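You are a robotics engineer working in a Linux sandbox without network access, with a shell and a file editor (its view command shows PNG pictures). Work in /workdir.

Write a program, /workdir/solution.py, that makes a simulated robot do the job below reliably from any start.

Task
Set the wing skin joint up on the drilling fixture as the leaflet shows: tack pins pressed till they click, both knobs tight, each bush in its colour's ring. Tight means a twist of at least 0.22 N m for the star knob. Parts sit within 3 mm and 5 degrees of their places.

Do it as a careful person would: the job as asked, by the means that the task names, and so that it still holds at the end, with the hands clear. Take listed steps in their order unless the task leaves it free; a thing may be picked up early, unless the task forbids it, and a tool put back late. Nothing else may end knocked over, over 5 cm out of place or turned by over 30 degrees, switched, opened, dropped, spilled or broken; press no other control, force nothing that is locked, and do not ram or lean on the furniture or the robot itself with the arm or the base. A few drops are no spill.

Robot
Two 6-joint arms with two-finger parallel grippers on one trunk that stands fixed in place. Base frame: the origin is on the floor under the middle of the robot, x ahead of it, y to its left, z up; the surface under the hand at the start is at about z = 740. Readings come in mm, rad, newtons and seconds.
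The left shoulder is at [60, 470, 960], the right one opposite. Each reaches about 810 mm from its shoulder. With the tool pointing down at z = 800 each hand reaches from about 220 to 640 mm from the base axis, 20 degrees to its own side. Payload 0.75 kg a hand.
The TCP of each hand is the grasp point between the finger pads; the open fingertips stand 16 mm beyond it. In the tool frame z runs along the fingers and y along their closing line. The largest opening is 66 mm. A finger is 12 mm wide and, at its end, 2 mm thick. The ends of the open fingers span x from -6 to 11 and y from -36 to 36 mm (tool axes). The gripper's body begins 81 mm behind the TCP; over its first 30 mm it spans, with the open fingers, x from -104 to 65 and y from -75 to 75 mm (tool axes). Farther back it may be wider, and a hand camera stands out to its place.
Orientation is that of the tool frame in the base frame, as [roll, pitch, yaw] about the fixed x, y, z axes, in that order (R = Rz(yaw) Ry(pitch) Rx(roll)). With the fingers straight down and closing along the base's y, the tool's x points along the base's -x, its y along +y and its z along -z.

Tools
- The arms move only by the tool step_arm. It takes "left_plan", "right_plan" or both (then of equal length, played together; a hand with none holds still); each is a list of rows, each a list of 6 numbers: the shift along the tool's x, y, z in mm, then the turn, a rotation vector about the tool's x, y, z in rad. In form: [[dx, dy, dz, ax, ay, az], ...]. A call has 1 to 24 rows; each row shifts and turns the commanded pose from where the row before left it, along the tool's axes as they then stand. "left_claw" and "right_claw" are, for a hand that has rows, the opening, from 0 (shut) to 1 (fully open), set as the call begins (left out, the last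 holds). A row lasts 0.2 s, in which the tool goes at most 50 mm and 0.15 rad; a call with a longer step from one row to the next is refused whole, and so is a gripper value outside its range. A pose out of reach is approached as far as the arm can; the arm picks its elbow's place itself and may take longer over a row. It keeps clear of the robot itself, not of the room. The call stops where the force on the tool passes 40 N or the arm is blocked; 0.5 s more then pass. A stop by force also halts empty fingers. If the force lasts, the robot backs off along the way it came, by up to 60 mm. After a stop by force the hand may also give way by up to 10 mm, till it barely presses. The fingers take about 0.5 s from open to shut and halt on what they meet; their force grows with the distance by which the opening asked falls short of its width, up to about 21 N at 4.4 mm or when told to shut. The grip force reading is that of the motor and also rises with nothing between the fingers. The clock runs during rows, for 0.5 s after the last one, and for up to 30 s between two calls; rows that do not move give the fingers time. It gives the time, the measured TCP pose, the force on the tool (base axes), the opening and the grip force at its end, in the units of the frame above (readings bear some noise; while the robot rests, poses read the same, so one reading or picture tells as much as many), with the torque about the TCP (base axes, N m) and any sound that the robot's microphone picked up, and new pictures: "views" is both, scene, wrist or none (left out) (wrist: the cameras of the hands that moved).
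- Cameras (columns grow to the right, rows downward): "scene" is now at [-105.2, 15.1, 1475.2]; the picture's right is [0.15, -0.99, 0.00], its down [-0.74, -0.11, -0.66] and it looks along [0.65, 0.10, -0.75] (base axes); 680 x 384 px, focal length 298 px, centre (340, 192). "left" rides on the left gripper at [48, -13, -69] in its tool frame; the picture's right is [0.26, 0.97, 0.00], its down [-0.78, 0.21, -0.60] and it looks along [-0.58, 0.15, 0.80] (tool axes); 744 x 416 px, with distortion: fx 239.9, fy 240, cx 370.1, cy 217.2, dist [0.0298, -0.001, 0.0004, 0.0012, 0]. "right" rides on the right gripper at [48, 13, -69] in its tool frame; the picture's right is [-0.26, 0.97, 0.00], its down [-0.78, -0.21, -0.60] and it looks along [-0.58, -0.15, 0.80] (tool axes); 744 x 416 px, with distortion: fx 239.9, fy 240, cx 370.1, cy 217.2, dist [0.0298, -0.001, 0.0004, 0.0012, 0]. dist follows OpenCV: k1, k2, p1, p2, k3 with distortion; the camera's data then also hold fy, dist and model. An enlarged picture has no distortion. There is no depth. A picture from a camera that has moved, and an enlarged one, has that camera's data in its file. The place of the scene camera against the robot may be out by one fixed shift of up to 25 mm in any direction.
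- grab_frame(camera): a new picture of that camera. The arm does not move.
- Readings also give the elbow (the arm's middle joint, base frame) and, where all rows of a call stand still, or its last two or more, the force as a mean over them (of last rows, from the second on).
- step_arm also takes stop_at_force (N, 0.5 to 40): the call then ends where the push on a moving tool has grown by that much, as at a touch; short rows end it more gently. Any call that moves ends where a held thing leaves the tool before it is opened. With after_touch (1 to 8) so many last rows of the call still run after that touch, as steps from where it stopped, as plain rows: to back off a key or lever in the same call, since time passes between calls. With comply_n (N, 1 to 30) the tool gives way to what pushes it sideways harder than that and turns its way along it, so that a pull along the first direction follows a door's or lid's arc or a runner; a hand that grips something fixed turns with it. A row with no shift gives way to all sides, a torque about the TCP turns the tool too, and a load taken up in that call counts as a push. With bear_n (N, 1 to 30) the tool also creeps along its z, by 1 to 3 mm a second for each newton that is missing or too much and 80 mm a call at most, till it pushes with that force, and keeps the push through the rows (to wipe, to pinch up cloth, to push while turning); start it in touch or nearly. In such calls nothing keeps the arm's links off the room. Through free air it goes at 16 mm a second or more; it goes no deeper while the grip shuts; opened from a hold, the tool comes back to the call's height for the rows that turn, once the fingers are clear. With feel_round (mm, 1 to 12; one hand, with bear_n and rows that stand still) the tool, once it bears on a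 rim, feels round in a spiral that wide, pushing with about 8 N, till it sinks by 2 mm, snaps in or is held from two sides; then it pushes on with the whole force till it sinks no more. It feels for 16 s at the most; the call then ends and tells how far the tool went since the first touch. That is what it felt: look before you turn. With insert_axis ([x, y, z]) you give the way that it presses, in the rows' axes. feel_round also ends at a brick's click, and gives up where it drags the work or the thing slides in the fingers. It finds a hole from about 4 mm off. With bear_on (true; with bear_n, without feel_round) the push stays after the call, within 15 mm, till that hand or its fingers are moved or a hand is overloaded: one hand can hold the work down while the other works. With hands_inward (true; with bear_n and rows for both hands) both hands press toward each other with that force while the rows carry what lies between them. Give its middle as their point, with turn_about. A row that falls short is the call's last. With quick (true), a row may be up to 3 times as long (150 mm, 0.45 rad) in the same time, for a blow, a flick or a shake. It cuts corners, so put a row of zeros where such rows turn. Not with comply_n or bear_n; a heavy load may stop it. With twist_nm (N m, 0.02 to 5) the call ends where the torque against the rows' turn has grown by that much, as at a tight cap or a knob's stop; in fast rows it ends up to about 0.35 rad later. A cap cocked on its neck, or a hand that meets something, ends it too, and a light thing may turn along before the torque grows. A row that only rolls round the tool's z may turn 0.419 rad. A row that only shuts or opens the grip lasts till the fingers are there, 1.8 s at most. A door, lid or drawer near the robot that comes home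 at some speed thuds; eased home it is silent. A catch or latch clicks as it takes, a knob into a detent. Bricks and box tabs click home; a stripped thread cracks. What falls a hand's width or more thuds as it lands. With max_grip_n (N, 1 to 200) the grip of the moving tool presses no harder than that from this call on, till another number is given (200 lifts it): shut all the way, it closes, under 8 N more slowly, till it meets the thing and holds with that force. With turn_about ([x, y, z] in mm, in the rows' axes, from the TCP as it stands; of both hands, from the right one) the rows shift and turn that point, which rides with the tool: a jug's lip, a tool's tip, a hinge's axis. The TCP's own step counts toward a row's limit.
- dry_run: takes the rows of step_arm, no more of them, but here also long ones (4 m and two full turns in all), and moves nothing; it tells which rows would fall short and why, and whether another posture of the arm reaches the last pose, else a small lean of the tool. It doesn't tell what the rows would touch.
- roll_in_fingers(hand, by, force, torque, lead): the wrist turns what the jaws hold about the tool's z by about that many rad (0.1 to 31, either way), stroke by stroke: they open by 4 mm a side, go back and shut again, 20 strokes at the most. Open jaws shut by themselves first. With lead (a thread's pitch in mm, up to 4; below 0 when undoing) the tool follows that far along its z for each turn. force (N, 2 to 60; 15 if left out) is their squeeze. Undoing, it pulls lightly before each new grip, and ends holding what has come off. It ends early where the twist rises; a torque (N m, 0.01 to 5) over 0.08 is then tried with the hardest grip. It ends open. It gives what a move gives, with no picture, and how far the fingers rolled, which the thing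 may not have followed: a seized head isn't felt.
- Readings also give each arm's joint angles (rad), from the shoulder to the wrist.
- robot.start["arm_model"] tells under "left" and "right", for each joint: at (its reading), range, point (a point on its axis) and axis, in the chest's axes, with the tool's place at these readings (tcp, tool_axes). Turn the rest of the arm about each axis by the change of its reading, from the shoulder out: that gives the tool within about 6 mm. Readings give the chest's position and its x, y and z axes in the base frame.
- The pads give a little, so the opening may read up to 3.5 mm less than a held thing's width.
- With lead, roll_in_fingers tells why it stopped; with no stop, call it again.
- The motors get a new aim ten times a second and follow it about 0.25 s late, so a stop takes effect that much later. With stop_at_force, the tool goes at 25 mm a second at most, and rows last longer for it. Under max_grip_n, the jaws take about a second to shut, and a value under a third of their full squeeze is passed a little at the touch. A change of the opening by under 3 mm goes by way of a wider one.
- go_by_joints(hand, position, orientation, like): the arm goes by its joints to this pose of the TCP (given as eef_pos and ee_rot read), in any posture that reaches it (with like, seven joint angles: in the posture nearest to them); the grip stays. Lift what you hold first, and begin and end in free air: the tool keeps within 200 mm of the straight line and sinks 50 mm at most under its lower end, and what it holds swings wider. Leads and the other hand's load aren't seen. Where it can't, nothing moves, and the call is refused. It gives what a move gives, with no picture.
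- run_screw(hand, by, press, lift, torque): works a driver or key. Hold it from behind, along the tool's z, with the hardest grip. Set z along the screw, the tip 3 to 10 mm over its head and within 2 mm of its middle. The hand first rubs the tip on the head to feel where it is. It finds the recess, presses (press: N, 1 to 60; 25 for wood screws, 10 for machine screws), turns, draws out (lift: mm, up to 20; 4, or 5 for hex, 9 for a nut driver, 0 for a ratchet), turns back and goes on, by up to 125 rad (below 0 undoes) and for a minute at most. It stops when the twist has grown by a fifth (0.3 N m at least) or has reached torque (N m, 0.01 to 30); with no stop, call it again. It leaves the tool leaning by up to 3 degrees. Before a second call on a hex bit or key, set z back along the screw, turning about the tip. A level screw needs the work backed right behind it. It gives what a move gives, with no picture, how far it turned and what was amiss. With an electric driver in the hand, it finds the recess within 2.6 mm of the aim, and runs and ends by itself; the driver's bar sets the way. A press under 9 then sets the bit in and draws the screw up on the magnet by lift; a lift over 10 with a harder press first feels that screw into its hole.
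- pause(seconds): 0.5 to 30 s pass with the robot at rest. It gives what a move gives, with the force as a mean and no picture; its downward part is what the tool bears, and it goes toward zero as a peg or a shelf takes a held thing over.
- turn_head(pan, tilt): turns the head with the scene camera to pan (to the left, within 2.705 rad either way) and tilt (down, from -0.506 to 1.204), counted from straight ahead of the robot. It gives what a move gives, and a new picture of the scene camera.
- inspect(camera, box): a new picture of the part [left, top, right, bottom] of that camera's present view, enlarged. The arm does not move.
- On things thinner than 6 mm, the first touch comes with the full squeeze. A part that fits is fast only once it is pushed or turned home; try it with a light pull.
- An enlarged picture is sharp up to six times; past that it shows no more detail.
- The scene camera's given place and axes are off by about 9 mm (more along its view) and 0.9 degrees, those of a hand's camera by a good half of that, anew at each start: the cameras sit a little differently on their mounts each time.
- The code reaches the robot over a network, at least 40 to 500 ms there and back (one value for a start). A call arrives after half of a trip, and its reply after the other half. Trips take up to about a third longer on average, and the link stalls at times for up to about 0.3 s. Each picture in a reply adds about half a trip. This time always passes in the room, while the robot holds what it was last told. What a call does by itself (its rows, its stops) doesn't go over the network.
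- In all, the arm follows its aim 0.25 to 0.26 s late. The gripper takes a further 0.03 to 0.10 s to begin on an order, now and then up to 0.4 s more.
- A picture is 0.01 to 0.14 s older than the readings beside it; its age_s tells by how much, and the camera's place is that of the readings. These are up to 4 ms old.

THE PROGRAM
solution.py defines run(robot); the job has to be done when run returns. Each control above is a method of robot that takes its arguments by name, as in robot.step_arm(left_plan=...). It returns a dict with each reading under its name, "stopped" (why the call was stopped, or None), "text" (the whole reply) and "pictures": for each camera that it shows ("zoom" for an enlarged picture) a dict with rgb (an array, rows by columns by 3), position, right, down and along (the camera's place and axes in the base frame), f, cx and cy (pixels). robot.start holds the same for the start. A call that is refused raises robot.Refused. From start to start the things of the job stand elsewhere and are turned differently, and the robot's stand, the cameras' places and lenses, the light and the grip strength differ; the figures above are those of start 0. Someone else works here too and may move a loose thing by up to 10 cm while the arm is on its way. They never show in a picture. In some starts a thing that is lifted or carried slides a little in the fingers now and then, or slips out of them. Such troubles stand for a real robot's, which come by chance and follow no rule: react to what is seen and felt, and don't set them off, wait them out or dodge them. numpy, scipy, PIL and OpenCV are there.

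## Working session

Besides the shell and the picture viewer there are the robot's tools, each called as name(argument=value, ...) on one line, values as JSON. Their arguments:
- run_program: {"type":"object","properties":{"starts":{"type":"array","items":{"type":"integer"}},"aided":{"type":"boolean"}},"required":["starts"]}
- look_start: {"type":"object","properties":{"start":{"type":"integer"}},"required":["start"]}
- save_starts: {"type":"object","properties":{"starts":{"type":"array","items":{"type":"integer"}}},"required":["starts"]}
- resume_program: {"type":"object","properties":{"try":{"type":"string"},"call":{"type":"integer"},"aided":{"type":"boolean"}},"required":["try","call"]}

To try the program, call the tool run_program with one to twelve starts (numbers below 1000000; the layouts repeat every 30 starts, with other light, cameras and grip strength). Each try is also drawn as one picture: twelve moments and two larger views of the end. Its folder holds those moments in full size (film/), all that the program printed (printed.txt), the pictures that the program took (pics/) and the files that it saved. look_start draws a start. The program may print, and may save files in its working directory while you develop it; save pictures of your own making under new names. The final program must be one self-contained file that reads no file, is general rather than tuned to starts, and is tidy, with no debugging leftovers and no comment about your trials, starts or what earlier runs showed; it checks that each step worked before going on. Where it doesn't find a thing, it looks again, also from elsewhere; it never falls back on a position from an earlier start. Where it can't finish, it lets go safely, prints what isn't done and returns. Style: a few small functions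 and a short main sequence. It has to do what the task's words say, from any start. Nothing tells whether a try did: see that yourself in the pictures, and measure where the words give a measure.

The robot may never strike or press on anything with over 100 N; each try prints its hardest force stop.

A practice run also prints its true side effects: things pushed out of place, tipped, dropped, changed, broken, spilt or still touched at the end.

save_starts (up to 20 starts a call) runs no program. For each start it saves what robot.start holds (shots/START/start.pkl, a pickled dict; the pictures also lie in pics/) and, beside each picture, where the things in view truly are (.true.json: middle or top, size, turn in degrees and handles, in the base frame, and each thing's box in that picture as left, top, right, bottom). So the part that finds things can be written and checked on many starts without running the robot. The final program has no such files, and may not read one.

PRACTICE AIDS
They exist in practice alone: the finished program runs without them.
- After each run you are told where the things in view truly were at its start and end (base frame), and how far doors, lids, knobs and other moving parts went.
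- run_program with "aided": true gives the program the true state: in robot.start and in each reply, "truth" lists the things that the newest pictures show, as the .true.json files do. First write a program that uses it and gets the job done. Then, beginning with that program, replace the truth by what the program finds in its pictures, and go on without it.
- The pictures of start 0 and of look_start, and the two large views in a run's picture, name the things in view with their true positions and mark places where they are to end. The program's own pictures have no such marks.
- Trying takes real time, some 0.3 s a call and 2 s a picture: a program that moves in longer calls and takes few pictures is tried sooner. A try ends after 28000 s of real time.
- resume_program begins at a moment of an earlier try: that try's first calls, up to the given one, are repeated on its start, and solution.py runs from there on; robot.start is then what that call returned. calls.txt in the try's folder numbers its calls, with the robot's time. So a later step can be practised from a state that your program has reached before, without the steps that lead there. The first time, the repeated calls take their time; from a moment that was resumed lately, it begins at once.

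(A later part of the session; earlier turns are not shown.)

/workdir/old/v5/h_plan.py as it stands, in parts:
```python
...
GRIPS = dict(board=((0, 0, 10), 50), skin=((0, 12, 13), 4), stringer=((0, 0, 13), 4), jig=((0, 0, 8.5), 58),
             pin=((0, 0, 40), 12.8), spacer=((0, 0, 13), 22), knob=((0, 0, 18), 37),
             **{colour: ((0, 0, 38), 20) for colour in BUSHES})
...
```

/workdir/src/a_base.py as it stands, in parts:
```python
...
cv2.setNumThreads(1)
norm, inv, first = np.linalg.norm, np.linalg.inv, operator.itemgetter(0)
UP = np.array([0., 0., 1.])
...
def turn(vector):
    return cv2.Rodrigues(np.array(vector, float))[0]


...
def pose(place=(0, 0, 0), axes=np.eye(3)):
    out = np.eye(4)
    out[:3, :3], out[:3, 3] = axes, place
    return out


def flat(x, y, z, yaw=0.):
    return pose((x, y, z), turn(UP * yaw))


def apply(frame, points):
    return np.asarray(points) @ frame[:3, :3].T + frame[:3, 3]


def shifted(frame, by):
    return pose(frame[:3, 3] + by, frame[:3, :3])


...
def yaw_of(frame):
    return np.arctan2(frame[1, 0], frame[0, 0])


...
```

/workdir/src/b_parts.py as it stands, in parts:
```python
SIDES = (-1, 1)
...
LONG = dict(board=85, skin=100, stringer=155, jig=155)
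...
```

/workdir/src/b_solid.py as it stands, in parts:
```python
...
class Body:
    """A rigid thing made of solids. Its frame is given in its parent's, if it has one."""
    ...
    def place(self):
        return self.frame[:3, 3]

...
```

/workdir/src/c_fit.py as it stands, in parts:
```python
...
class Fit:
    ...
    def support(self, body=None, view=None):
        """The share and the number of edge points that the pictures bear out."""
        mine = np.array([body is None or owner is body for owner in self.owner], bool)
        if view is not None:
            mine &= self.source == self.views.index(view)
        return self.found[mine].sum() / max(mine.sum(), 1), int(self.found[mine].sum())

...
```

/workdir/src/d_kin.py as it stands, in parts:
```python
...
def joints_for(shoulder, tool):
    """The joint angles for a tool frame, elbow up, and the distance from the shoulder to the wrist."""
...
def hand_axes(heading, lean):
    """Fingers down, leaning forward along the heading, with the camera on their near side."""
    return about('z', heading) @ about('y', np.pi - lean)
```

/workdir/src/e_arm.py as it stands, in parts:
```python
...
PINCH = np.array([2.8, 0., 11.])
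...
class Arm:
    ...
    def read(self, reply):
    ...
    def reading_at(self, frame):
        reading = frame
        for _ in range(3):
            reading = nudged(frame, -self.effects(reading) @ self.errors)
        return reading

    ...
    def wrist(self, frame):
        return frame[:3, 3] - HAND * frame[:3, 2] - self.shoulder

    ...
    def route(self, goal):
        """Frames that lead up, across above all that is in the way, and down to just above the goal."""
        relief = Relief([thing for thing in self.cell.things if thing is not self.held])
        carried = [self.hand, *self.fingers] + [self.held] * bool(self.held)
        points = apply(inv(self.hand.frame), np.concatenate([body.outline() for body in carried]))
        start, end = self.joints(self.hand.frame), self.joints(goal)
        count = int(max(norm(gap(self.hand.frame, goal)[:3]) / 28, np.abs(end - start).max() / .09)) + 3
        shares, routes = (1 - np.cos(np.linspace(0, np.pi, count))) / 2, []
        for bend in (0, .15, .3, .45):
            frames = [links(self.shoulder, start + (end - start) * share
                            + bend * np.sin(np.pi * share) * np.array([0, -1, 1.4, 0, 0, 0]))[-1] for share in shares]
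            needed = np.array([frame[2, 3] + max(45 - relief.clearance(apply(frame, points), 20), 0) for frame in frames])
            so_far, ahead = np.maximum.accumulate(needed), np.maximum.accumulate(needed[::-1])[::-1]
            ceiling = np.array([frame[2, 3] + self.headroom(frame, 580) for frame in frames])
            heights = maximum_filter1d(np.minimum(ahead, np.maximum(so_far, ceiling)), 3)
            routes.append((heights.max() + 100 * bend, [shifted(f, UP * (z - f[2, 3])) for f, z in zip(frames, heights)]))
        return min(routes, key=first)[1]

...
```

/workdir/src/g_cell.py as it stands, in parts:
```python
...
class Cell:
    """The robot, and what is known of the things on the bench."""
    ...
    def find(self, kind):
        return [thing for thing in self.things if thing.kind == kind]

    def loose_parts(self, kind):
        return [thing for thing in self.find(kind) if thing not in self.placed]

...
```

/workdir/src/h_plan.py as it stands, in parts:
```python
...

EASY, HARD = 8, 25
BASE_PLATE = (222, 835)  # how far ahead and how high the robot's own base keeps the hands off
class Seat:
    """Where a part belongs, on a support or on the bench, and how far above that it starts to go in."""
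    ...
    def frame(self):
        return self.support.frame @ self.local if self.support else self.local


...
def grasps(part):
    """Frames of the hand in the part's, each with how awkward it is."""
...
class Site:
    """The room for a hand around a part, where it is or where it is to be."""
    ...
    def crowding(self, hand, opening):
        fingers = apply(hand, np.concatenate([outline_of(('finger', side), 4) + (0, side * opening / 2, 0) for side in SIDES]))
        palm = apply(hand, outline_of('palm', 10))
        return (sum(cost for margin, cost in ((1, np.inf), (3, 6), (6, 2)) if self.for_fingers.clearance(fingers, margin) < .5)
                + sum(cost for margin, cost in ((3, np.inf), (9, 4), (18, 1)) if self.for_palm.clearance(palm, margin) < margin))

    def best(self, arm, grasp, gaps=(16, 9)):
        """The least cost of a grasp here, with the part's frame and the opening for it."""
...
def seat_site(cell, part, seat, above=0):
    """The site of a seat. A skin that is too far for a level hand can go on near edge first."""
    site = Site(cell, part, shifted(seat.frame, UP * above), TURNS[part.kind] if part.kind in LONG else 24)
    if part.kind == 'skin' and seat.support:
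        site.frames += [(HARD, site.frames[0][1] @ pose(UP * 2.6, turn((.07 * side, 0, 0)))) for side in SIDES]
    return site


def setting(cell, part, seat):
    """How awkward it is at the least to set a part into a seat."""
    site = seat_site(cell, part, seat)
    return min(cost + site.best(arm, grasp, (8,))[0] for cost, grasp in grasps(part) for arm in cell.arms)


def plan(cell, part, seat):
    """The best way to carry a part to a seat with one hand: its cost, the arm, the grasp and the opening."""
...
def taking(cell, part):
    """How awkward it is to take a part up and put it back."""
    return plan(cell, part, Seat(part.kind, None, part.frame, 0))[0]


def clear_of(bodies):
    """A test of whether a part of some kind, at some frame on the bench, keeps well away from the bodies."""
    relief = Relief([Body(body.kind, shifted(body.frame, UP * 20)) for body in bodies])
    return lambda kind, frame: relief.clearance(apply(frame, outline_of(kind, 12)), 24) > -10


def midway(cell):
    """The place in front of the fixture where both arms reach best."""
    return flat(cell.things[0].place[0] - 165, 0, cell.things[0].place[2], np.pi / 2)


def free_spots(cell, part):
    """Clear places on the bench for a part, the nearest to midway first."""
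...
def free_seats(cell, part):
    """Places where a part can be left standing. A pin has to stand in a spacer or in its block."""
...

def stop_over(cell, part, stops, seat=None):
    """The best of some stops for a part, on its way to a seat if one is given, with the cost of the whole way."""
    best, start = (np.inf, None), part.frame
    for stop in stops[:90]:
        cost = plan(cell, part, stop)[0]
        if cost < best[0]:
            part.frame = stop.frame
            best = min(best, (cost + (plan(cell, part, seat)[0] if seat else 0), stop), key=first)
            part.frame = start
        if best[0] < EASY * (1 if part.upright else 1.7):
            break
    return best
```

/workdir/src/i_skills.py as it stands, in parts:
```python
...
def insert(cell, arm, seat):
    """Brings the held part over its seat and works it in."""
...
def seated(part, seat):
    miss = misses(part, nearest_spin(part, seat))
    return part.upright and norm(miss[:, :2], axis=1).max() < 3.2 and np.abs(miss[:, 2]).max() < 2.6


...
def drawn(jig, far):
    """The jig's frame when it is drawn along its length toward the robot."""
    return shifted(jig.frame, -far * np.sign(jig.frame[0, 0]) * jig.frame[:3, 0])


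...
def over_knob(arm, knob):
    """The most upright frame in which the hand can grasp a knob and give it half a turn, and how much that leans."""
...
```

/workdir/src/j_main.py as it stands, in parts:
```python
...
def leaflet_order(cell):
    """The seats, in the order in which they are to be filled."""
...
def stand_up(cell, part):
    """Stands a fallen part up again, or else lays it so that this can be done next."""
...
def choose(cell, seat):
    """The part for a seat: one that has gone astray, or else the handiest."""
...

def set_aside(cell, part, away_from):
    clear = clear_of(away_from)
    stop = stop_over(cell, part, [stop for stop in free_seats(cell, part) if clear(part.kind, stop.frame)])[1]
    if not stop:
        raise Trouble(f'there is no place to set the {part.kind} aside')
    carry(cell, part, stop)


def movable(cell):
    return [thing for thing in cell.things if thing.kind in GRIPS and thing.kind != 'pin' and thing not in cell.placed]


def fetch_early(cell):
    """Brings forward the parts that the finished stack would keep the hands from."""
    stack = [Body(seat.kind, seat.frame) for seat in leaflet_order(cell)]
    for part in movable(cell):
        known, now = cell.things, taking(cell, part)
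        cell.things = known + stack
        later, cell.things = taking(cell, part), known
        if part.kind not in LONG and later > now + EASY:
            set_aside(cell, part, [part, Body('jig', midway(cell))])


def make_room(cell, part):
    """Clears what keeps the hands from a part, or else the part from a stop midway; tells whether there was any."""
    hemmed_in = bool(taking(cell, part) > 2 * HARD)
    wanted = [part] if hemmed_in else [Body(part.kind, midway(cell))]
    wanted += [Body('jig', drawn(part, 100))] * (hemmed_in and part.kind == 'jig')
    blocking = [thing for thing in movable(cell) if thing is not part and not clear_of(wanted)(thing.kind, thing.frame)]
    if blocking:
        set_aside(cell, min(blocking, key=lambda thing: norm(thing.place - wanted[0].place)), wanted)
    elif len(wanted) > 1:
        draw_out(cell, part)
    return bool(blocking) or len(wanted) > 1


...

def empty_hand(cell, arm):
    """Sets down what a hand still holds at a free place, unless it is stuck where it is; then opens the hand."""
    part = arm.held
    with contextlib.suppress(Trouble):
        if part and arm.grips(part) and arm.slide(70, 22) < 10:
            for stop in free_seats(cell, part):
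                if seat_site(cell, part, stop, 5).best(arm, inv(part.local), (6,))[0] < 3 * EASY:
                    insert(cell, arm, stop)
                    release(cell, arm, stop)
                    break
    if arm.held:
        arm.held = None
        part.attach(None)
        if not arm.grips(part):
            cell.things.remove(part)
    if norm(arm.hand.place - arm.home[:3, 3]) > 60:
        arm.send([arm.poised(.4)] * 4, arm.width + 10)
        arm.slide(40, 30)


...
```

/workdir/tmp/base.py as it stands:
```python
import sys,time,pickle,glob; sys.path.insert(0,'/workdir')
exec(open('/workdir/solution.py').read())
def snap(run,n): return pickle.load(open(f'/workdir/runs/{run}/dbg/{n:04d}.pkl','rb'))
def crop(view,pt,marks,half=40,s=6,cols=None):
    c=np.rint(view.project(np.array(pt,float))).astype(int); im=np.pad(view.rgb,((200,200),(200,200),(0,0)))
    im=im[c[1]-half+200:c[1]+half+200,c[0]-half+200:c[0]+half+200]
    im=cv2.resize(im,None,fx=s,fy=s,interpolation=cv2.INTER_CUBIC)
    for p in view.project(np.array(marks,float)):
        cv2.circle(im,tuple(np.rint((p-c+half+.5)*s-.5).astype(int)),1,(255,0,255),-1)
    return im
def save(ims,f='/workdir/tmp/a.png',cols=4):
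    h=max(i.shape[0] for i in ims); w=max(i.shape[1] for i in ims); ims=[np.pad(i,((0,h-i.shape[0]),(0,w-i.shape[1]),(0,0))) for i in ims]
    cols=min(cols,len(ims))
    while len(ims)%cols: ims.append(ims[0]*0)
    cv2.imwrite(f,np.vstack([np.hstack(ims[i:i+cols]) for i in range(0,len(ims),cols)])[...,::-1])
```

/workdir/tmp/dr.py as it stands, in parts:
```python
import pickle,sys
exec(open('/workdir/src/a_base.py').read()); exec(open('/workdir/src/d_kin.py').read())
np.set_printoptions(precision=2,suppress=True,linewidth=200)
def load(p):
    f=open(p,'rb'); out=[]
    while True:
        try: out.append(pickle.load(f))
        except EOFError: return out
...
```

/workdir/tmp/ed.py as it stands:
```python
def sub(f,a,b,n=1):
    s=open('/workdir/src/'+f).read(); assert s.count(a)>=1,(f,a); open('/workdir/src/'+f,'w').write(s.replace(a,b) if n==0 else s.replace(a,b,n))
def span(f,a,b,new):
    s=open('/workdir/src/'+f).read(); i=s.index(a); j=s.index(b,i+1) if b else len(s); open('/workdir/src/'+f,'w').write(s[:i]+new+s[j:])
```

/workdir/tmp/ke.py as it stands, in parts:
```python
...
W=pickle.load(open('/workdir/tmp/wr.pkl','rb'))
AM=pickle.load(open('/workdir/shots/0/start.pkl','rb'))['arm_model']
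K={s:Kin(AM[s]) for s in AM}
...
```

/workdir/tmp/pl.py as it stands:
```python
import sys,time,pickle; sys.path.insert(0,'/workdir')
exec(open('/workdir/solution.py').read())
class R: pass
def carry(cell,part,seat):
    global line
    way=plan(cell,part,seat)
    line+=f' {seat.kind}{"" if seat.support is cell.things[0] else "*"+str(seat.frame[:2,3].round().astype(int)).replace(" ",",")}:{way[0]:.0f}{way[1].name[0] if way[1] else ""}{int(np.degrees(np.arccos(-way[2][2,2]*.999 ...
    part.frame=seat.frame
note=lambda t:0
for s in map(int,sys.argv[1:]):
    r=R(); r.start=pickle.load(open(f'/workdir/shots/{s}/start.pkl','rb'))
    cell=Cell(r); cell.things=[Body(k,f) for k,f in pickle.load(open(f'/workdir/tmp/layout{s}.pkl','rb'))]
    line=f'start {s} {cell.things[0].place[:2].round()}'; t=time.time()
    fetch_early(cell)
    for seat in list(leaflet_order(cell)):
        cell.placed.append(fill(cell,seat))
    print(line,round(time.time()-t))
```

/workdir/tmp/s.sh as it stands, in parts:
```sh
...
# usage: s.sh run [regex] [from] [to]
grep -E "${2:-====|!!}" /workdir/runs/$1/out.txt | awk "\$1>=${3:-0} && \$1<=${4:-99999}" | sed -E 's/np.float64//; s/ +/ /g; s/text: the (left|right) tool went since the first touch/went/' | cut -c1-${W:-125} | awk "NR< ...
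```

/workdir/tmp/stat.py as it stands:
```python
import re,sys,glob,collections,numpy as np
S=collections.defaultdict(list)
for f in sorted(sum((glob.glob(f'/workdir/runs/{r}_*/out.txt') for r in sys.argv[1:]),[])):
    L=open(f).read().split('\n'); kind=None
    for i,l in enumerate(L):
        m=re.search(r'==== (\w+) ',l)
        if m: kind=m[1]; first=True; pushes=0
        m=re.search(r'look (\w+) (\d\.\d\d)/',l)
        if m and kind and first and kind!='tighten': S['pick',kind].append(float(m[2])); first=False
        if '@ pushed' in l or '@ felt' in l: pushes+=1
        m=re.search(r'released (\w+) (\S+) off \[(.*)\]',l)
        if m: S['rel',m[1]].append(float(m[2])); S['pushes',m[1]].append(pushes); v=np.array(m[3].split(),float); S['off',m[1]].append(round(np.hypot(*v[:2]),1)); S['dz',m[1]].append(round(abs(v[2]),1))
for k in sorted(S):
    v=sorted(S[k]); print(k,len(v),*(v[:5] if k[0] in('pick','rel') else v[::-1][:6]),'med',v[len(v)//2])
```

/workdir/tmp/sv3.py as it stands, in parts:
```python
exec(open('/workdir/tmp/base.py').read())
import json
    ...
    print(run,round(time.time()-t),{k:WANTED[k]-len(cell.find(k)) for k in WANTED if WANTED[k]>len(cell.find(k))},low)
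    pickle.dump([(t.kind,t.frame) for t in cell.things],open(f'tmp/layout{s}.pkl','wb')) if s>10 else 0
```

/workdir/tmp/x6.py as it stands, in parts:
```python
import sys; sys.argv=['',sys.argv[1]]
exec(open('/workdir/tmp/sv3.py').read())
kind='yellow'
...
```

```bash
cd /workdir && python - <<'E'
import sys; sys.path.insert(0,'tmp')
from ed import *
for f in ('g_cell.py','h_plan.py','j_main.py','e_arm.py'):
    s=open('src/'+f).read(); open('src/'+f,'w').write(s.replace('key=first','key=leading'))
sub('a_base.py',"norm, inv, first =","norm, inv, leading =")
span('j_main.py',"def make_room","def empty_hand",'''def make_room(cell, part, seat):
    """Clears what keeps the hands from a seat or a part, or else the part from a stop midway; tells if there was any."""
    hemmed_in = taking(cell, part) > 2 * HARD
    if setting(cell, part, seat) == np.inf:
        wanted = [cell.things[0], Body(part.kind, seat.frame)]
    elif hemmed_in:
        wanted = [part, Body('jig', drawn(part, 100))] if part.kind == 'jig' else [part]
    else:
        wanted = [Body(part.kind, midway(cell))]
    blocking = [thing for thing in movable(cell) if thing is not part and not clear_of(wanted)(thing.kind, thing.frame)]
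    if blocking:
        set_aside(cell, min(blocking, key=lambda thing: norm(thing.place - wanted[0].place)), wanted)
    elif hemmed_in and part.kind == 'jig':
        draw_out(cell, part)
    else:
        return False
    return True


def best_stop(cell, part, seat):
    """What the best way to a seat costs beyond the least, and the stop on that way, if one hand cannot do it well alone."""
    direct, least = plan(cell, part, seat)[0], min(setting(cell, part, seat), 4 * HARD)
    if direct <= least + EASY:
        return direct - least, None
    stops = free_seats(cell, part)
    if part.kind == 'pin' and cell.loose_parts('spacer'):
        stops = [stop for stop in stops if stop.support.kind == 'spacer']
        stops += [Seat('pin', Body('spacer', spot), flat(0, 0, 6), 18) for spot in free_spots(cell, Body('spacer'))]
    cost, stop = stop_over(cell, part, stops, seat, least)
    note(f'direct {direct:.1f} stop-over {cost:.1f} least {least:.1f}')  #dev
    return (cost - least, stop) if cost + 5 < direct else (direct - least, None)


def fill(cell, seat):
    """Brings a part to a seat."""
    part = choose(cell, seat)
    if seated(part, seat):
        return part
    for _ in range(3):
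        if not part.upright:
            stand_up(cell, part)
    for _ in range(6):
        cost, stop = best_stop(cell, part, seat)
        if cost < HARD or not make_room(cell, part, seat):
            break
    if stop and stop.support and stop.support not in cell.things:
        stop.support = fill(cell, Seat('spacer', None, stop.support.frame, 0))
    if stop:
        carry(cell, part, stop)
    carry(cell, part, seat)
    return part


''')
sub('h_plan.py',"def stop_over(cell, part, stops, seat=None):","def stop_over(cell, part, stops, seat=None, least=0):")
sub('h_plan.py',"if best[0] < EASY * (1 if part.upright else 1.7):","if best[0] < least + EASY * (1 if part.upright else 1.7):")
s=open('tmp/pl.py').read()
s=s.replace("note=lambda t:0","""note=lambda t:0
def draw_out(cell,jig):
    global line
    start=jig.frame
    for goal in [drawn(jig, far) for far in range(50, 140, 15)]:
        jig.frame = goal
        if taking(cell, jig) < EASY: break
    jig.frame=start; jig.handle, jig.width = (-98, 0, 8.5), 22
    line+=' DRAW'; carry(cell,jig,Seat('jig',None,goal,0)); jig.handle, jig.width = GRIPS['jig']
""")
s=s.replace("""    part.frame=seat.frame
""","""    if way[1] and part.kind in LONG: line+=f'b{abs(apply(way[2],PINCH)[0]):.0f}'
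    part.frame=seat.frame
""")
open('tmp/pl.py','w').write(s)
E
python build.py; export OMP_NUM_THREADS=1; (python tmp/pl.py 16 12 13 11 0 1 2 > tmp/o1.txt 2>&1 &) ; python tmp/pl.py 3 4 5 6 7 8 9 10 > tmp/o2.txt 2>&1; sleep 15; cat tmp/o1.txt tmp/o2.txt | sed 's/[a-z]*er:/:/g'
```

```text
Traceback (most recent call last):
  File "/workdir/tmp/pl.py", line 26, in <module>
    cell.placed.append(fill(cell,seat))
                       ~~~~^^^^^^^^^^^
  File "<string>", line 1687, in fill
  File "<string>", line 1655, in make_room
  File "<string>", line 1625, in set_aside
sol.Trouble: there is no place to set the skin aside
start 3 [500.  40.] board:4l25b0 skin:10l30b15 skin:1l10b0 :2l25b0 pin*[403,-69]:0r0 pin:1l25 pin*[403,-69]:0r0 pin:1l25 pin:1r20 pin:1r10 :1r5 spacer*[335,,10]:2r5 :0l0 jig*[335,,10]:0r5b0 jig:3l20b0 knob:0r10 knob:0l0 yellow:2r30 yellow:8r45 blue:5r45 blue:3r30 white:2r35 white:7r35 47
start 4 [500.  40.] blue*[,520,-560]:8r50 board:4l25b0 skin*[460,550]:2l0b0 skin:9l35b15 skin:1l10b0 :2l25b0 spacer*[335,,10]:0r0 pin*[335,,10]:0r5 pin:0l5 pin*[335,,10]:0r5 pin:0l0 pin:1r20 pin:1r10 :0r5 spacer*[335,,10]:0r0 :0l0 jig*[335,,10]:1r15b0 jig:2l25b0 knob:1r5 knob:1l0 yellow:3r20 yellow:9r45 blue:5r45 blue:3r30 white:3r30 white:7r45 57
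start 5 [500.  40.] board:4l25b0 skin:9l35b15 skin:5l0b0 :2l25b0 spacer*[335,,10]:0r5 pin*[335,,10]:0r5 pin:0l5 pin*[335,,10]:0r5 pin:0l0 pin:1r20 pin:1r10 :0r5 spacer*[335,,10]:0r0 :0l0 jig*[335,,10]:0r5b0 jig:2l25b0 knob:0r10 knob:0l0 yellow:1r25 yellow*[335,,10]:0r5 yellow:1l15 blue:4r45 blue:4r30 white:2r35 white:6r45 39
start 6 [501. -60.] stringer*[461,480]:1l10b0 board*[336,,,0]:0l0b0 board:1r20b0 skin*[336,,,0]:0l0b0 skin:6r30b0 skin:5l35b15 stringer*[336,,,0]:0l0b0 :1r20b0 pin:5r40 pin:3r35 pin:0r5 pin:0r0 :0r0 spacer*[336,,,0]:0r0 :0l10 jig:2r20b0 knob:0r0 knob:0l10 yellow:1r5 yellow:3r40 blue:1r20 blue:1r10 white:1r15 white:2r25 49
start 7 [500.  40.] blue*[,520,-560]:9r50 board:4l20b0 skin:9l35b15 skin:4l10b0 :2l25b0 spacer*[335,,10]:1r0 pin*[335,,10]:0r5 pin:0l5 pin*[335,,10]:0r5 pin:0l0 pin:1r20 pin:1r10 :0r5 spacer*[335,,10]:6r40 :0l0 jig*[335,,10]:1r15b0 jig:2l25b0 knob:1r5 knob:0l0 yellow:1r20 yellow*[335,,10]:0r5 yellow:1l15 blue:5r45 blue:2r30 white:2r35 white:7r45 53
start 8 [451.  90.] board:1l0b0 skin:1l10b0 skin:0l0b0 :0l0b0 spacer*[286,,,0]:0r10 pin*[286,,,0]:0r0 pin:0l0 pin*[286,,,0]:0r0 pin:0l0 pin:1r20 pin:1r15 :0r5 spacer*[286,,,0]:1r15 :0l0 jig*[286,,,0]:5r0b15 jig:0l0b0 knob:1r5 knob:1l0 yellow:1r25 yellow:5l35 blue:5r50 blue:4r30 white:4r45 white*[286,,,0]:0r0 white:0l5 37
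start 9 [500. -60.] stringer*[,460,-630]:0r0b0 board*[335,,,0]:0l0b0 board:1r20b0 skin*[335,,,0]:0l0b0 skin:6r30b0 skin*[335,,,0]:3l5b0 skin:0r5b0 :2r20b0 pin:6r35 pin:4r35 pin:0r5 pin:0r0 :0r0 spacer*[335,,,0]:0r0 :0l10 jig:5r15b15 knob:1r0 knob:1l10 yellow:0r5 yellow:4r40 blue:2r20 blue:4r40 white:2r10 white:2r30 40
start 10 [500. -10.] blue*[410,290]:7l45 board:8l35b0 skin:20l45b15 skin:5l20b0 :4r30b0 spacer*[335,-10]:1r0 pin*[335,-10]:0r0 pin:1l15 pin:5r40 pin:0r10 pin:0r5 :0r0 spacer*[335,-10]:5r35 :0l5 jig:5r30b0 knob:1r0 knob:1l0 yellow:1r20 yellow:5r35 blue:1l15 blue:2r20 white:1r20 white:2r35 55
```

```bash
cd /workdir && sed -i 's/^    fetch_early(cell)$/    try:\n        fetch_early(cell)\n        for seat in list(leaflet_order(cell)): cell.placed.append(fill(cell,seat))\n    except Trouble as e: line+=f" !! {e}"/; /^    for seat in list(leaflet_order(cell)):$/d; /^        cell.placed.append(fill(cell,seat))$/d' tmp/pl.py && tail -12 tmp/pl.py; export OMP_NUM_THREADS=1; (python tmp/pl.py 16 12 0 > tmp/o1.txt 2>&1 &) ; python tmp/pl.py 13 11 1 2 > tmp/o2.txt 2>&1; sleep 15; cat tmp/o1.txt tmp/o2.txt
```

```text
    jig.frame=start; jig.handle, jig.width = (-98, 0, 8.5), 22
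    line+=' DRAW'; carry(cell,jig,Seat('jig',None,goal,0)); jig.handle, jig.width = GRIPS['jig']

for s in map(int,sys.argv[1:]):
    r=R(); r.start=pickle.load(open(f'/workdir/shots/{s}/start.pkl','rb'))
    cell=Cell(r); cell.things=[Body(k,f) for k,f in pickle.load(open(f'/workdir/tmp/layout{s}.pkl','rb'))]
    line=f'start {s} {cell.things[0].place[:2].round()}'; t=time.time()
    try:
        fetch_early(cell)
        for seat in list(leaflet_order(cell)): cell.placed.append(fill(cell,seat))
    except Trouble as e: line+=f" !! {e}"
    print(line,round(time.time()-t))
start 13 [490. 111.] board:1l5b0 skin:1l20b0 skin:0l0b0 stringer:0l5b0 spacer*[325,,-9]:0r0 pin*[325,,-9]:0r0 pin:0l0 pin*[325,,-9]:0r0 pin:0l0 pin:4r35 pin:2r25 spacer:1r15 spacer*[325,,-9]:0r0 spacer:0l0 jig*[325,,-9]:2r0b15 jig:0l5b0 knob:2r15 knob:0l0 yellow:3r35 yellow*[325,,-9]:0r0 yellow:0l0 blue*[325,,-9]:4r40 blue:0l0 blue*[325,,-9]:0r0 blue:1l15 white:6r45 white*[325,,-9]:0r0 white:0l10 41
start 11 [450.  43.] white*[,285,-257]:3r20 board:2l10b0 skin:3l20b0 skin:0l0b0 stringer:1l10b0 spacer*[285,,13]:0r0 pin*[285,,13]:0r0 pin:0l0 pin:8r45 pin:1r10 pin:0r5 spacer:0r0 spacer*[285,,13]:2r25 spacer:0l0 jig:5r30b0 knob:0r0 knob:1l0 yellow:1r15 yellow:4r45 blue:3r35 blue:2r20 white:2r25 white:4r30 42
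start 1 [500.  40.] board:4l25b0 skin:9l35b15 skin:6l0b0 stringer:2l25b0 spacer*[335,,10]:1r0 pin*[335,,10]:0r5 pin:0l5 pin*[335,,10]:0r5 pin:0l0 pin:1r20 pin:1r10 spacer:0r5 spacer*[335,,10]:1r0 spacer:0l0 jig*[335,,10]:0r5b0 jig:2l25b0 knob:0r10 knob:0l0 yellow:1r25 yellow:8r50 blue:5r45 blue:3r30 white:2r30 white:7r35 43
start 2 [450. -10.] board*[315,500]:2l0b0 board:5l25b0 skin:8l30b0 skin:8l0b0 stringer:1r20b0 pin:7r40 pin:4r35 pin:0r0 pin:0r0 spacer:0r0 spacer*[285,-10]:1r0 spacer:0l0 jig:2r20b0 knob:0r0 knob:0l0 yellow:0r5 yellow:2r30 blue:1r25 blue:2r25 white:1r15 white:2r30 34
```

```bash
sleep 45; cat /workdir/tmp/o1.txt
```

```text
start 16 [564.  -6.] stringer*[,524,-576]:0r5b0 yellow*[399,,-6]:0r10 !! there is no place to set the skin aside 26
start 12 [502.  79.] board:3l15b0 skin:4l30b0 skin:2l0b0 stringer:1l15b0 spacer*[337,-11]:0r0 pin*[337,-11]:0r0 pin:0l5 pin*[337,-11]:0r0 pin:0l5 pin:2r25 pin:1r20 spacer:1r10 spacer*[337,-11]:1r0 spacer:0l5 blue*[337,-11]:0r0 DRAW jig*[,408,-139]:0r0b98 jig:25r45b15 knob:2r15 knob:1l15 yellow:2r30 yellow*[337,,49]:1r10 yellow:0l10 blue:0l5 blue:12r50 white:5r40 white*[337,-11]:0r0 white:1l15 120
Traceback (most recent call last):
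  File "/workdir/tmp/pl.py", line 26, in <module>
    for seat in list(leaflet_order(cell)): cell.placed.append(fill(cell,seat))
                                                              ~~~~^^^^^^^^^^^
  File "<string>", line 1679, in fill
  File "<string>", line 1613, in choose
  File "<string>", line 1051, in look_from_above
  File "<string>", line 889, in travel
TypeError: 'NoneType' object is not subscriptable
```

```bash
cd /workdir && python - <<'E'
import sys; sys.path.insert(0,'tmp')
from ed import *
span('j_main.py',"def set_aside","def movable",'''def set_aside(cell, part, away_from):
    """Moves a part away from some bodies and from the stop midway; tells whether there was a place for it."""
    clear = clear_of(away_from + [Body('jig', midway(cell))])
    stop = stop_over(cell, part, [stop for stop in free_seats(cell, part) if clear(part.kind, stop.frame)])[1]
    if stop:
        carry(cell, part, stop)
    return bool(stop)


''')
sub('j_main.py',"set_aside(cell, part, [part, Body('jig', midway(cell))])","set_aside(cell, part, [part])")
span('j_main.py',"    blocking = [thing","def best_stop",'''    clear = clear_of(wanted)
    for thing in sorted(movable(cell), key=lambda thing: norm(thing.place - wanted[0].place)):
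        if thing is not part and not clear(thing.kind, thing.frame) and set_aside(cell, thing, wanted):
            return True
    return hemmed_in and part.kind == 'jig' and draw_out(cell, part)


''')
sub('i_skills.py',"""        jig.handle, jig.width = GRIPS['jig']
""","""        jig.handle, jig.width = GRIPS['jig']
    return True
""")
sub('h_plan.py',"EASY, HARD = 8, 25","EASY, HARD = 8, 20")
s=open('tmp/pl.py').read()
s=s.replace("jig.handle, jig.width = GRIPS['jig']","jig.handle, jig.width = GRIPS['jig']; return True")
open('tmp/pl.py','w').write(s)
s=open('tmp/sv3.py').read()
s=s.replace("""    pickle.dump([(t.kind,t.frame) for t in cell.things],open(f'tmp/layout{s}.pkl','wb')) if s>10 else 0""","""    fx=cell.things[0].place; off=np.r_[np.round(fx[0]/50)*50-fx[0],np.round((fx[1]+10)/50)*50-10-fx[1],0]
    pickle.dump([(t.kind,shifted(t.frame,off)) for t in cell.things],open(f'tmp/layout{s}.pkl','wb'))""")
open('tmp/sv3.py','w').write(s)
E
python build.py; export OMP_NUM_THREADS=1; (python tmp/sv3.py 029_start16 029_start12 028_start10 > tmp/o1.txt 2>&1; python tmp/pl.py 16 10 >> tmp/o1.txt 2>&1 ) & python tmp/sv3.py 027_start0 029_start13 029_start11 > tmp/o2.txt 2>&1;  python tmp/pl.py 0 12 >> tmp/o2.txt 2>&1; wait; cat tmp/o1.txt tmp/o2.txt
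```

```text
029_start16 18 {} []
029_start12 15 {} []
028_start10 14 {} []
start 16 [550. -10.] blue*[,570,-580]:12r50 spacer*[460,320]:1l15 board:inf yellow*[,385,-490]:0r0 skin:inf skin:6l35b15 stringer:17r35b15 spacer*[385,-10]:1l10 pin*[385,-10]:0r5 pin:1l25 pin*[385,-10]:0r5 pin:1l15 pin:1r20 pin:1r15 spacer:0r10 spacer*[385,-10]:1r5 spacer:0l10 jig*[385,-10]:0r5b0 jig:14r35b15 knob:inf knob:1l10 yellow:2r20 yellow:8r50 blue:4r40 blue:3r30 white:3r30 white:6r45 74
start 10 [500. -10.] blue*[410,290]:7l45 board:7l35b0 skin:20l45b15 skin:5l20b0 stringer:4r30b0 spacer*[335,-10]:1r0 pin*[335,-10]:0r0 pin:1l15 pin:5r40 pin:0r10 pin:0r5 spacer:0r0 spacer*[335,-10]:5r35 spacer:0l5 jig:5r30b0 knob:1r0 knob:1l0 yellow:1r15 yellow:5r35 blue:1l15 blue:2r20 white:1r20 white:2r35 64
027_start0 20 {} []
029_start13 20 {} ['find blue 0.46 (([ 741. , -380.7,  770.7]), ([0., 0., 1.]))']
029_start11 16 {} ['find fixture 0.46 (([431.2,  32.7, 761.4]), ([0., 0., 1.]))']
start 0 [500.  40.] white*[,335,-290]:4r35 board:4l20b0 skin:10l35b15 skin:5l0b0 stringer:2l25b0 spacer*[335,,10]:0r0 pin*[335,,10]:0r5 pin:0l5 pin*[335,,10]:0r5 pin:0l0 pin:1r20 pin:1r10 spacer:0r5 spacer*[335,,10]:4r35 spacer:0l0 jig*[335,,10]:0r5b0 jig:2l25b0 knob:0r5 knob:1l0 yellow:2r20 yellow:8r45 blue:1l20 blue:2r30 white:4r30 white:9r45 45
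start 12 [500.  90.] board:2l10b0 skin:3l30b0 skin:2l0b0 stringer:1l15b0 spacer*[335,,,0]:0r0 pin*[335,,,0]:0r0 pin:0l0 pin*[335,,,0]:0r0 pin:0l0 pin:3r25 pin:2r20 spacer:1r15 spacer*[335,,,0]:1r0 spacer:0l0 blue*[,410,-210]:0r0 DRAW jig*[,406,-128]:0r0b98 jig*[335,,,0]:2r0b15 jig:1l15b0 knob:2r15 knob:1l15 yellow:2r30 yellow*[335,,,0]:0r0 yellow:0l5 blue*[335,,,0]:0r0 blue:0l0 blue:12r50 white:5r45 white*[335,,,0]:0r0 white:1l15 106
```

```bash
cd /workdir && cat > tmp/x1.py <<'E'
exec(open('/workdir/tmp/base.py').read())
class R: pass
if sys.argv[1]=='cal':
    cell=pickle.load(open(sorted(glob.glob('runs/029_start16/state*'))[0],'rb'))
    for a in cell.arms: a.shunned=[]
    off=cell.things[0].place-(550,-10,740)
else:
    r=R(); r.start=pickle.load(open(f'/workdir/shots/16/start.pkl','rb')); cell=Cell(r); off=np.zeros(3)
cell.things=[Body(k,shifted(f,off)) for k,f in pickle.load(open(f'/workdir/tmp/layout16.pkl','rb'))]
for seat in list(leaflet_order(cell))[:13]:
    p=cell.loose_parts(seat.kind)[0]; site=seat_site(cell,p,seat); res=[]
    for arm in cell.arms:
        r=[]
        for c,g in grasps(p):
            for e,f in site.frames:
                h=f@g; s=max(norm(arm.wrist(shifted(arm.reading_at(h),UP*z))) for z in (0,60))
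                if s<660 and site.crowding(h,min(p.width+8,66))<np.inf: r.append((round(s),round(np.degrees(np.arccos(-g[2,2]*.9999))),round(c+e,1),site.crowding(h,min(p.width+8,66))))
        res.append(sorted(r)[:2])
    if seat.kind not in ('pin','spacer'): print(seat.kind,seat.frame[:2,3].round(),str(res).replace('np.float64',''),setting(cell,p,seat),[(q.place[:2].round(),round(taking(cell,q),1),round(plan(cell,q,seat)[0],1)) for q in cell.loose_parts(seat.kind)])
    p.frame=seat.frame; cell.placed.append(p)
    if seat.kind=='knob': p.frame=shifted(p.frame,-UP*7); print([over_knob(a,p)[0] for a in cell.arms])
E
export OMP_NUM_THREADS=1; python tmp/x1.py cal > tmp/o1.txt & python tmp/x1.py true > tmp/o2.txt; wait; cat tmp/o1.txt tmp/o2.txt | sed 's/np.float64//g; s/array//g'
```

```text
board [564.  -6.] [[(592, 40, (4.2), 1), (601, 35, (3.7), 1)], [(586, 40, (4.2), 1), (594, 35, (3.7), 1)]] inf [(([400., 275.]), (0.6), inf)]
skin [602.  -6.] [[(598, 50, (43.3), 1), (603, 45, (42.7), 1)], [(594, 50, (43.3), 1), (598, 45, (42.7), 1)]] inf [(([613., 224.]), (5.0), inf), (([598., 453.]), (0.5), inf)]
skin [526.  -6.] [[(507, 55, (43.9), 5), (511, 50, (43.3), 1)], [(502, 55, (43.9), 5), (505, 50, (43.3), 1)]] 3.040276704544413 [(([598., 453.]), (0.5), (5.8))]
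stringer [564.  -6.] [[(593, 40, (4.2), 5), (602, 40, (1.9), 5)], [(587, 40, (4.2), 5), (595, 40, (1.9), 5)]] 17.2723593722043 [(([419., -30.]), (0.2), (20.1))]
jig [564.  -6.] [[(587, 45, (4.7), 5), (596, 40, (4.2), 5)], [(581, 45, (4.7), 5), (589, 40, (4.2), 5)]] 13.591980412301456 [(([ 544., -284.]), (0.2), inf)]
knob [ 564. -161.] [[(636, 55, (3.7), 1), (636, 55, (3.7), 1)], [(415, 55, (3.7), 0), (422, 55, (3.7), 0)]] 0.29324037024437855 [(([ 793., -397.]), inf, inf), (([434., 490.]), (0.4), inf)]
[inf, (0.0)]
knob [563. 149.] [[(422, 55, (3.7), 0), (426, 55, (3.7), 0)], [(622, 55, (3.7), 0), (624, 55, (3.7), 1)]] 0.3647250342456712 [(([434., 490.]), (0.4), (1.2))]
[(0.0), inf]
board [550. -10.] [[(592, 40, (4.2), 1), (601, 35, (3.7), 1)], [(582, 40, (4.2), 1), (590, 35, (3.7), 1)]] 14.417610400013878 [(([386., 271.]), (0.6), inf)]
skin [588. -10.] [[(597, 50, (43.3), 1), (602, 45, (42.7), 1)], [(590, 50, (43.3), 1), (594, 45, (42.7), 1)]] inf [(([599., 220.]), (4.8), inf), (([584., 449.]), (0.5), inf)]
skin [512. -10.] [[(507, 55, (43.9), 5), (511, 50, (43.3), 1)], [(498, 55, (43.9), 5), (502, 50, (43.3), 1)]] 2.530249974216943 [(([584., 449.]), (0.5), (5.9))]
stringer [550. -10.] [[(593, 40, (4.2), 5), (602, 40, (1.9), 5)], [(583, 40, (4.2), 5), (591, 40, (1.9), 5)]] 14.60541909501713 [(([406., -34.]), (0.2), (16.7))]
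jig [550. -10.] [[(587, 45, (4.7), 5), (596, 40, (4.2), 5)], [(577, 45, (4.7), 5), (586, 40, (4.2), 5)]] 12.511073439144546 [(([ 531., -288.]), (0.2), inf)]
knob [ 551. -165.] [[(636, 55, (3.7), 1), (636, 55, (3.7), 1)], [(411, 55, (3.7), 0), (418, 55, (3.7), 0)]] 0.1950027933449459 [(([ 779., -401.]), inf, inf), (([421., 485.]), (0.4), inf)]
[inf, (0.0)]
knob [549. 145.] [[(421, 55, (3.7), 0), (425, 55, (3.7), 0)], [(619, 55, (3.7), 0), (620, 55, (3.7), 1)]] 0.36586777356562666 [(([421., 485.]), (0.4), (1.1))]
[(0.0), inf]
```

```bash
cd /workdir && cat > tmp/x2.py <<'E'
exec(open('/workdir/tmp/base.py').read())
st=pickle.load(open(f'/workdir/shots/16/start.pkl','rb'))
for j in st['arm_model']['right']['joints'] if 'joints' in st['arm_model']['right'] else st['arm_model']['right']: print(j)
cell=pickle.load(open(sorted(glob.glob('runs/029_start16/state*'))[0],'rb'))
for a in cell.arms: a.shunned=[]; print(a.errors[:6]*(.02, .02, .025, .05, .04, .06))
off=cell.things[0].place-(550,-10,740)
cell.things=[Body(k,shifted(f,off)) for k,f in pickle.load(open(f'/workdir/tmp/layout16.pkl','rb'))]
for seat in list(leaflet_order(cell))[:2]:
    p=cell.loose_parts(seat.kind)[0]; site=seat_site(cell,p,seat)
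    for arm in cell.arms:
        r=[]
        for c,g in grasps(p):
            for e,f in site.frames:
                h=f@g; q,s=joints_for(arm.shoulder,arm.reading_at(h))
                if s<606 and site.crowding(h,min(p.width+8,66))<np.inf: r.append((round(q[1],3),round(s),round(np.degrees(np.arccos(-g[2,2]*.9999))),round(c+e,1),site.crowding(h,min(p.width+8,66))))
        print(seat.kind,arm.name,str(sorted(r)[:5]).replace('np.float64',''))
    p.frame=seat.frame; cell.placed.append(p)
E
python tmp/x2.py
```

```text
at
range
point
axis
slides
tcp
tool_axes
[ 0.02   0.001 -0.    -0.031  0.008  0.032]
[ 0.013  0.001 -0.001 -0.038 -0.029  0.021]
board left [((1.221), 592, 40, (4.2), 1), ((1.276), 600, 35, (3.7), 1), ((1.303), 601, 40, (1.9), 1)]
board right [((1.176), 586, 40, (4.2), 1), ((1.21), 593, 35, (3.7), 1), ((1.234), 594, 40, (1.9), 1), ((1.279), 602, 30, (3.3), 0), ((1.294), 602, 35, (1.5), 0)]
skin left [((1.273), 598, 50, (43.3), 1), ((1.302), 602, 45, (42.7), 1), ((1.372), 605, 50, (32.0), 1)]
skin right [((1.237), 594, 50, (43.3), 1), ((1.25), 598, 45, (42.7), 1), ((1.292), 603, 40, (42.2), 1), ((1.3), 600, 50, (32.0), 1), ((1.345), 604, 45, (31.5), 1)]
```

```bash
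cd /workdir && python - <<'E'
import pickle
st=pickle.load(open(f'/workdir/shots/16/start.pkl','rb'))
m=st['arm_model']['right']; print(m['at'],m['range'])
print([ (k,st[k]) for k in st if 'joint' in k])
E
cat runs/030_start13/printed.txt | cut -c1-400 | head -20
```

```text
[0.66776, -0.02566, 0.0, 1.43588, 0.00052, 1.75074, 0.6648] [[-3.05433, 3.05433], [-1.81514, 1.22173], [0.0, 0.0], [0.03491, 3.10669], [-3.05433, 3.05433], [-1.8326, 2.19911], [-3.05433, 3.05433]]
[('left_joint angles', [1.0, 0.759, 0.0, 0.653, 0.002, 1.754, 0.993]), ('right_joint angles', [0.668, -0.026, 0.0, 1.436, 0.0, 1.751, 0.665])]
900 0 0.8 0 ['160B', '160B', '160B', '160B', '150B']
900 0 0.8 3 ['190B', '190B', '190B', '190B', '190B']
900 -0.8 0.8 0 ['180B', '180B', '180B', '300?', '300?']
900 -1.2 0.0 0 ['250B', '240B', '250B', '240B', '250B']
900 0.8 0.6 0 ['190B', '190B', '190B', '190B', '190B']
960 0 0.8 0 ['130B', '130B', '130B', '130B', '130B']
960 0 0.8 3 ['190B', '190B', '190B', '190B', '190B']
960 -0.8 0.8 0 ['150B', '150B', '150B', '300?', '300?']
960 -1.2 0.0 0 ['240B', '240B', '240B', '240B', '240B']
960 0.8 0.6 0 ['170B', '170B', '170B', '170B', '170B']
1060 0 0.8 0 ['-', '-', '-', '-', '-']
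1060 0 0.8 3 ['-', '-', '-', '-', '-']
1060 -0.8 0.8 0 ['-', '-', '-', '-', '-']
1060 -1.2 0.0 0 ['-', '-', '-', '-', '-']
1060 0.8 0.6 0 ['-', '-', '-', '-', '-']
every row is in reach
```

```bash
cd /workdir && cat > tmp/x2.py <<'E'
exec(open('/workdir/tmp/base.py').read())
cell=pickle.load(open(sorted(glob.glob('runs/029_start16/state*'))[0],'rb'))
off=cell.things[0].place-(550,-10,740)
cell.things=[Body(k,shifted(f,off)) for k,f in pickle.load(open(f'/workdir/tmp/layout16.pkl','rb'))]
seats=list(leaflet_order(cell)); p=cell.loose_parts('board')[0]; p.frame=seats[0].frame
p=cell.loose_parts('skin')[0]; seat=seats[1]; site=seat_site(cell,p,seat)
for arm in cell.arms:
  for roll in (0,.07,.11,.15,.2):
    row=[]
    for back in (15,30,45,60,70):
        r=[]
        for lean in range(25,60,5):
          for heading in (0,np.pi):
            for sg in SIDES:
                f=seat.frame@pose(UP*37*roll,turn((sg*roll,0,0)))
                g=pose(np.add(p.handle,(-back*np.cos(heading),0,0)),hand_axes(heading,np.radians(lean)))@pose(-PINCH)
                h=f@g; q,s=joints_for(arm.shoulder,arm.reading_at(h))
                if s<606 and site.crowding(h,12)<np.inf: r.append((round(q[1],3),round(s),lean,site.crowding(h,12)))
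        row.append(min(r) if r else None)
    print(arm.name,roll,str(row).replace('np.float64',''))
E
python tmp/x2.py; grep -h -A8 "==== skin" runs/02[5-9]*/out.txt | grep -E "====|in hand" | cut -c1-130 | sed 's/np.float64//' | awk '/====/{c=$0;n=0;next} n==0{print substr(c,index(c,"cost")), substr($0,index($0,"in hand"),60); n=1}' | tail -24
```

```text
left 0 [None, None, None, ((1.309), 600, 50, 5), None]
left 0.07 [None, ((1.372), 605, 50, 1), ((1.273), 598, 50, 1), ((1.216), 591, 50, 5), ((1.211), 596, 40, 5)]
left 0.11 [None, ((1.288), 599, 50, 1), ((1.224), 592, 50, 1), ((1.177), 585, 50, 5), ((1.16), 589, 40, 5)]
left 0.15 [((1.302), 598, 55, 5), ((1.236), 594, 50, 5), ((1.184), 587, 50, 5), ((1.14), 583, 45, 5), ((1.114), 579, 45, 5)]
left 0.2 [((1.242), 595, 50, 1), ((1.186), 587, 50, 5), ((1.138), 583, 45, 5), ((1.098), 576, 45, 5), ((1.074), 575, 40, 5)]
right 0 [None, None, ((1.351), 603, 50, 5), ((1.274), 597, 50, 5), ((1.299), 603, 40, 1)]
right 0.07 [None, ((1.3), 600, 50, 1), ((1.237), 594, 50, 1), ((1.192), 587, 50, 5), ((1.178), 592, 40, 5)]
right 0.11 [((1.315), 602, 50, 1), ((1.243), 595, 50, 1), ((1.194), 588, 50, 5), ((1.152), 585, 45, 5), ((1.132), 585, 40, 5)]
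right 0.15 [((1.255), 596, 50, 1), ((1.2), 589, 50, 5), ((1.155), 586, 45, 1), ((1.116), 579, 45, 5), ((1.093), 575, 45, 5)]
right 0.2 [((1.2), 589, 50, 5), ((1.151), 585, 45, 5), ((1.11), 578, 45, 5), ((1.073), 575, 40, 1), ((1.051), 571, 40, 5)]
cost 5.6 ('left', (10.0), 20) in hand [ 0.329  0.151 -0.32   0.006  0.002  0.   ] hand [-0
cost 0.3 ('left', (1.0), 20) in hand [0.234 0.209 0.133 0.002 0.001 0.007] hand [-0.18   
cost 9.2 ('left', (40.0), 20) in hand [ 0.806  0.411 -0.214 -0.006 -0.001  0.001] hand [-0
cost 0.6 ('left', (10.0), 20) in hand [ 0.684 -0.078  1.99   0.006 -0.003  0.   ] hand [-0
cost 9.9 ('left', (30.0), 20) in hand [-0.381  0.451  0.437 -0.005 -0.001  0.002] hand [ 0
cost 0.6 ('left', (10.0), 20) in hand [ 0.494  0.095 -0.511  0.003 -0.003  0.   ] hand [-0
cost 0.5 ('left', (1.0), 20) in hand [ 0.47   0.227  0.074 -0.002 -0.001  0.001] hand [-0
cost 8.1 ('left', (40.0), 20) in hand [ 0.877  0.076 -0.726 -0.013  0.008 -0.003] hand [-0
cost 5.4 ('left', (10.0), 20) in hand [1.216 0.013 0.023 0.002 0.001 0.003] hand [ 0.087 -
cost 11.2 ('left', (30.0), 20) in hand [-0.244  0.4    0.88  -0.001  0.003 -0.003] hand [ 0
cost 2.9 ('left', (25.0), 20) in hand [ 0.031  0.263 -0.587  0.001  0.001  0.004] hand [ 0
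cost 20.3 ('left', (45.0), 20) in hand [ 0.19   0.31  -0.413 -0.     0.003  0.001] hand [-0
cost 0.7 ('left', (10.0), 20) in hand [ 0.18  -0.098  0.115  0.005 -0.001 -0.006] hand [-0
cost 9.7 ('left', (35.0), 20) in hand [ 0.019  0.48   0.735 -0.003  0.005  0.001] hand [ 0
cost 3.1 ('left', (1.0), 20) in hand [-0.117  0.366  0.207  0.01   0.003 -0.003] hand [ 0
cost 0.4 ('right', (10.0), 20) in hand [ 0.103 -0.085 -0.235 -0.006 -0.001  0.014] hand [-1
cost 0.3 ('left', (10.0), 20) in hand [-0.156  0.144  0.139 -0.003  0.004 -0.002] hand [-0
cost 7.2 ('right', (35.0), 20) in hand [ 1.179  0.147 -1.52  -0.001  0.002  0.005] hand [-0
cost 0.2 ('left', (5.0), 20) in hand [ 0.097  0.165  0.349  0.001  0.001 -0.001] hand [-0
cost 3.2 ('left', (25.0), 20) in hand [ 0.336  0.439  0.201 -0.003  0.     0.006] hand [ 0
cost 1.8 ('left', (1.0), 20) in hand [ 0.387  0.089  7.804  0.001 -0.002  0.001] hand [-0
cost 2.6 ('left', (25.0), 20) in hand [ 2.197  0.466  3.038 -0.005  0.002  0.005] hand [-0
cost 0.2 ('left', (1.0), 20) in hand [0.252 0.101 0.178 0.003 0.002 0.001] hand [-0.54  -
cost 3.7 ('left', (25.0), 20) in hand [ 0.605  0.366 -0.012 -0.003 -0.001 -0.001] hand [ 0
```

```bash
cd /workdir && cat > tmp/x3.py <<'E'
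exec(open('/workdir/tmp/base.py').read())
cell=pickle.load(open(sorted(glob.glob('runs/029_start16/state*'))[0],'rb'))
off=cell.things[0].place-(550,-10,740)
cell.things=[Body(k,shifted(f,off)) for k,f in pickle.load(open(f'/workdir/tmp/layout16.pkl','rb')) if k!='pin']
p=max(cell.find('knob'),key=lambda k:k.place[0]); site=Site(cell,p,p.frame,24); arm=cell.arms[1]
print(p.place,yaw_of(p.frame),cell.find('block')[0].place)
for lean in range(30,66,5):
    r=[]
    for k,(e,f) in enumerate(site.frames):
        g=pose(p.handle,hand_axes(0,np.radians(lean)))@pose(-PINCH); h=f@g; q,s=joints_for(arm.shoulder,arm.reading_at(h))
        if s<606: r.append((k%4,round(np.degrees(yaw_of(f))),round(q[1],2),round(s),site.crowding(h,50)))
    print(lean,str(r).replace('np.float64',''))
E
python tmp/x3.py; python tmp/stat.py 028 029 | cut -c1-200 | tail -24
```

```text
[ 793.063 -396.918  740.   ] 0.49527161297793887 [ 565.602 -387.869  740.   ]
30 []
35 []
40 [(2, -2, (1.27), 597, 1), (3, 13, (1.27), 597, 1)]
45 [(0, 28, (1.29), 597, 5), (1, -17, (1.28), 596, 5), (2, -2, (1.2), 585, 5), (3, 13, (1.2), 585, 5)]
50 [(0, 28, (1.24), 587, inf), (1, -17, (1.23), 587, inf), (2, -2, (1.16), 573, inf), (3, 13, (1.16), 574, inf)]
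55 [(0, 28, (1.21), 579, inf), (0, -32, (1.46), 605, inf), (1, -17, (1.21), 578, inf), (2, -2, (1.14), 564, inf), (3, 13, (1.14), 564, inf)]
60 [(0, 28, (1.21), 573, inf), (1, 43, (1.42), 602, inf), (0, -32, (1.4), 601, inf), (1, -17, (1.2), 572, inf), (2, -2, (1.14), 556, inf), (3, 13, (1.14), 557, inf)]
65 [(0, 28, (1.22), 568, inf), (1, 43, (1.41), 599, inf), (0, -32, (1.39), 598, inf), (1, -17, (1.21), 567, inf), (2, -2, (1.15), 551, inf), (3, 13, (1.15), 551, inf)]
('pick', 'spacer') 33 0.0 0.1 0.11 0.13 0.2 med 0.8
('pick', 'stringer') 12 0.11 0.77 0.79 0.8 0.8 med 0.84
('pick', 'white') 3 0.62 0.66 0.73 med 0.66
('pick', 'yellow') 2 0.43 0.8 med 0.8
('pushes', 'blue') 3 1 1 0 med 1
('pushes', 'board') 9 2 2 1 1 1 1 med 1
('pushes', 'jig') 6 2 2 2 2 2 0 med 2
('pushes', 'knob') 6 2 1 1 1 1 1 med 1
('pushes', 'pin') 32 3 2 2 2 2 1 med 1
('pushes', 'skin') 16 3 2 2 2 2 2 med 1
('pushes', 'spacer') 25 2 2 1 1 1 1 med 0
('pushes', 'stringer') 11 2 2 2 2 2 2 med 2
('pushes', 'white') 3 1 1 0 med 1
('pushes', 'yellow') 2 1 1 med 1
('rel', 'blue') 3 0.67 0.74 0.9 med 0.74
('rel', 'board') 9 0.97 0.97 0.98 0.98 0.98 med 0.98
('rel', 'jig') 6 0.95 0.96 0.96 0.97 0.97 med 0.97
('rel', 'knob') 6 0.68 0.7 0.7 0.71 0.72 med 0.71
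('rel', 'pin') 32 0.16 0.68 0.7 0.74 0.76 med 0.85
('rel', 'skin') 16 0.9 0.93 0.95 0.95 0.95 med 0.98
('rel', 'spacer') 25 0.05 0.13 0.13 0.61 0.61 med 0.76
('rel', 'stringer') 11 0.81 0.84 0.89 0.91 0.95 med 0.95
('rel', 'white') 3 0.71 0.72 0.76 med 0.72
('rel', 'yellow') 2 0.81 0.89 med 0.89
```

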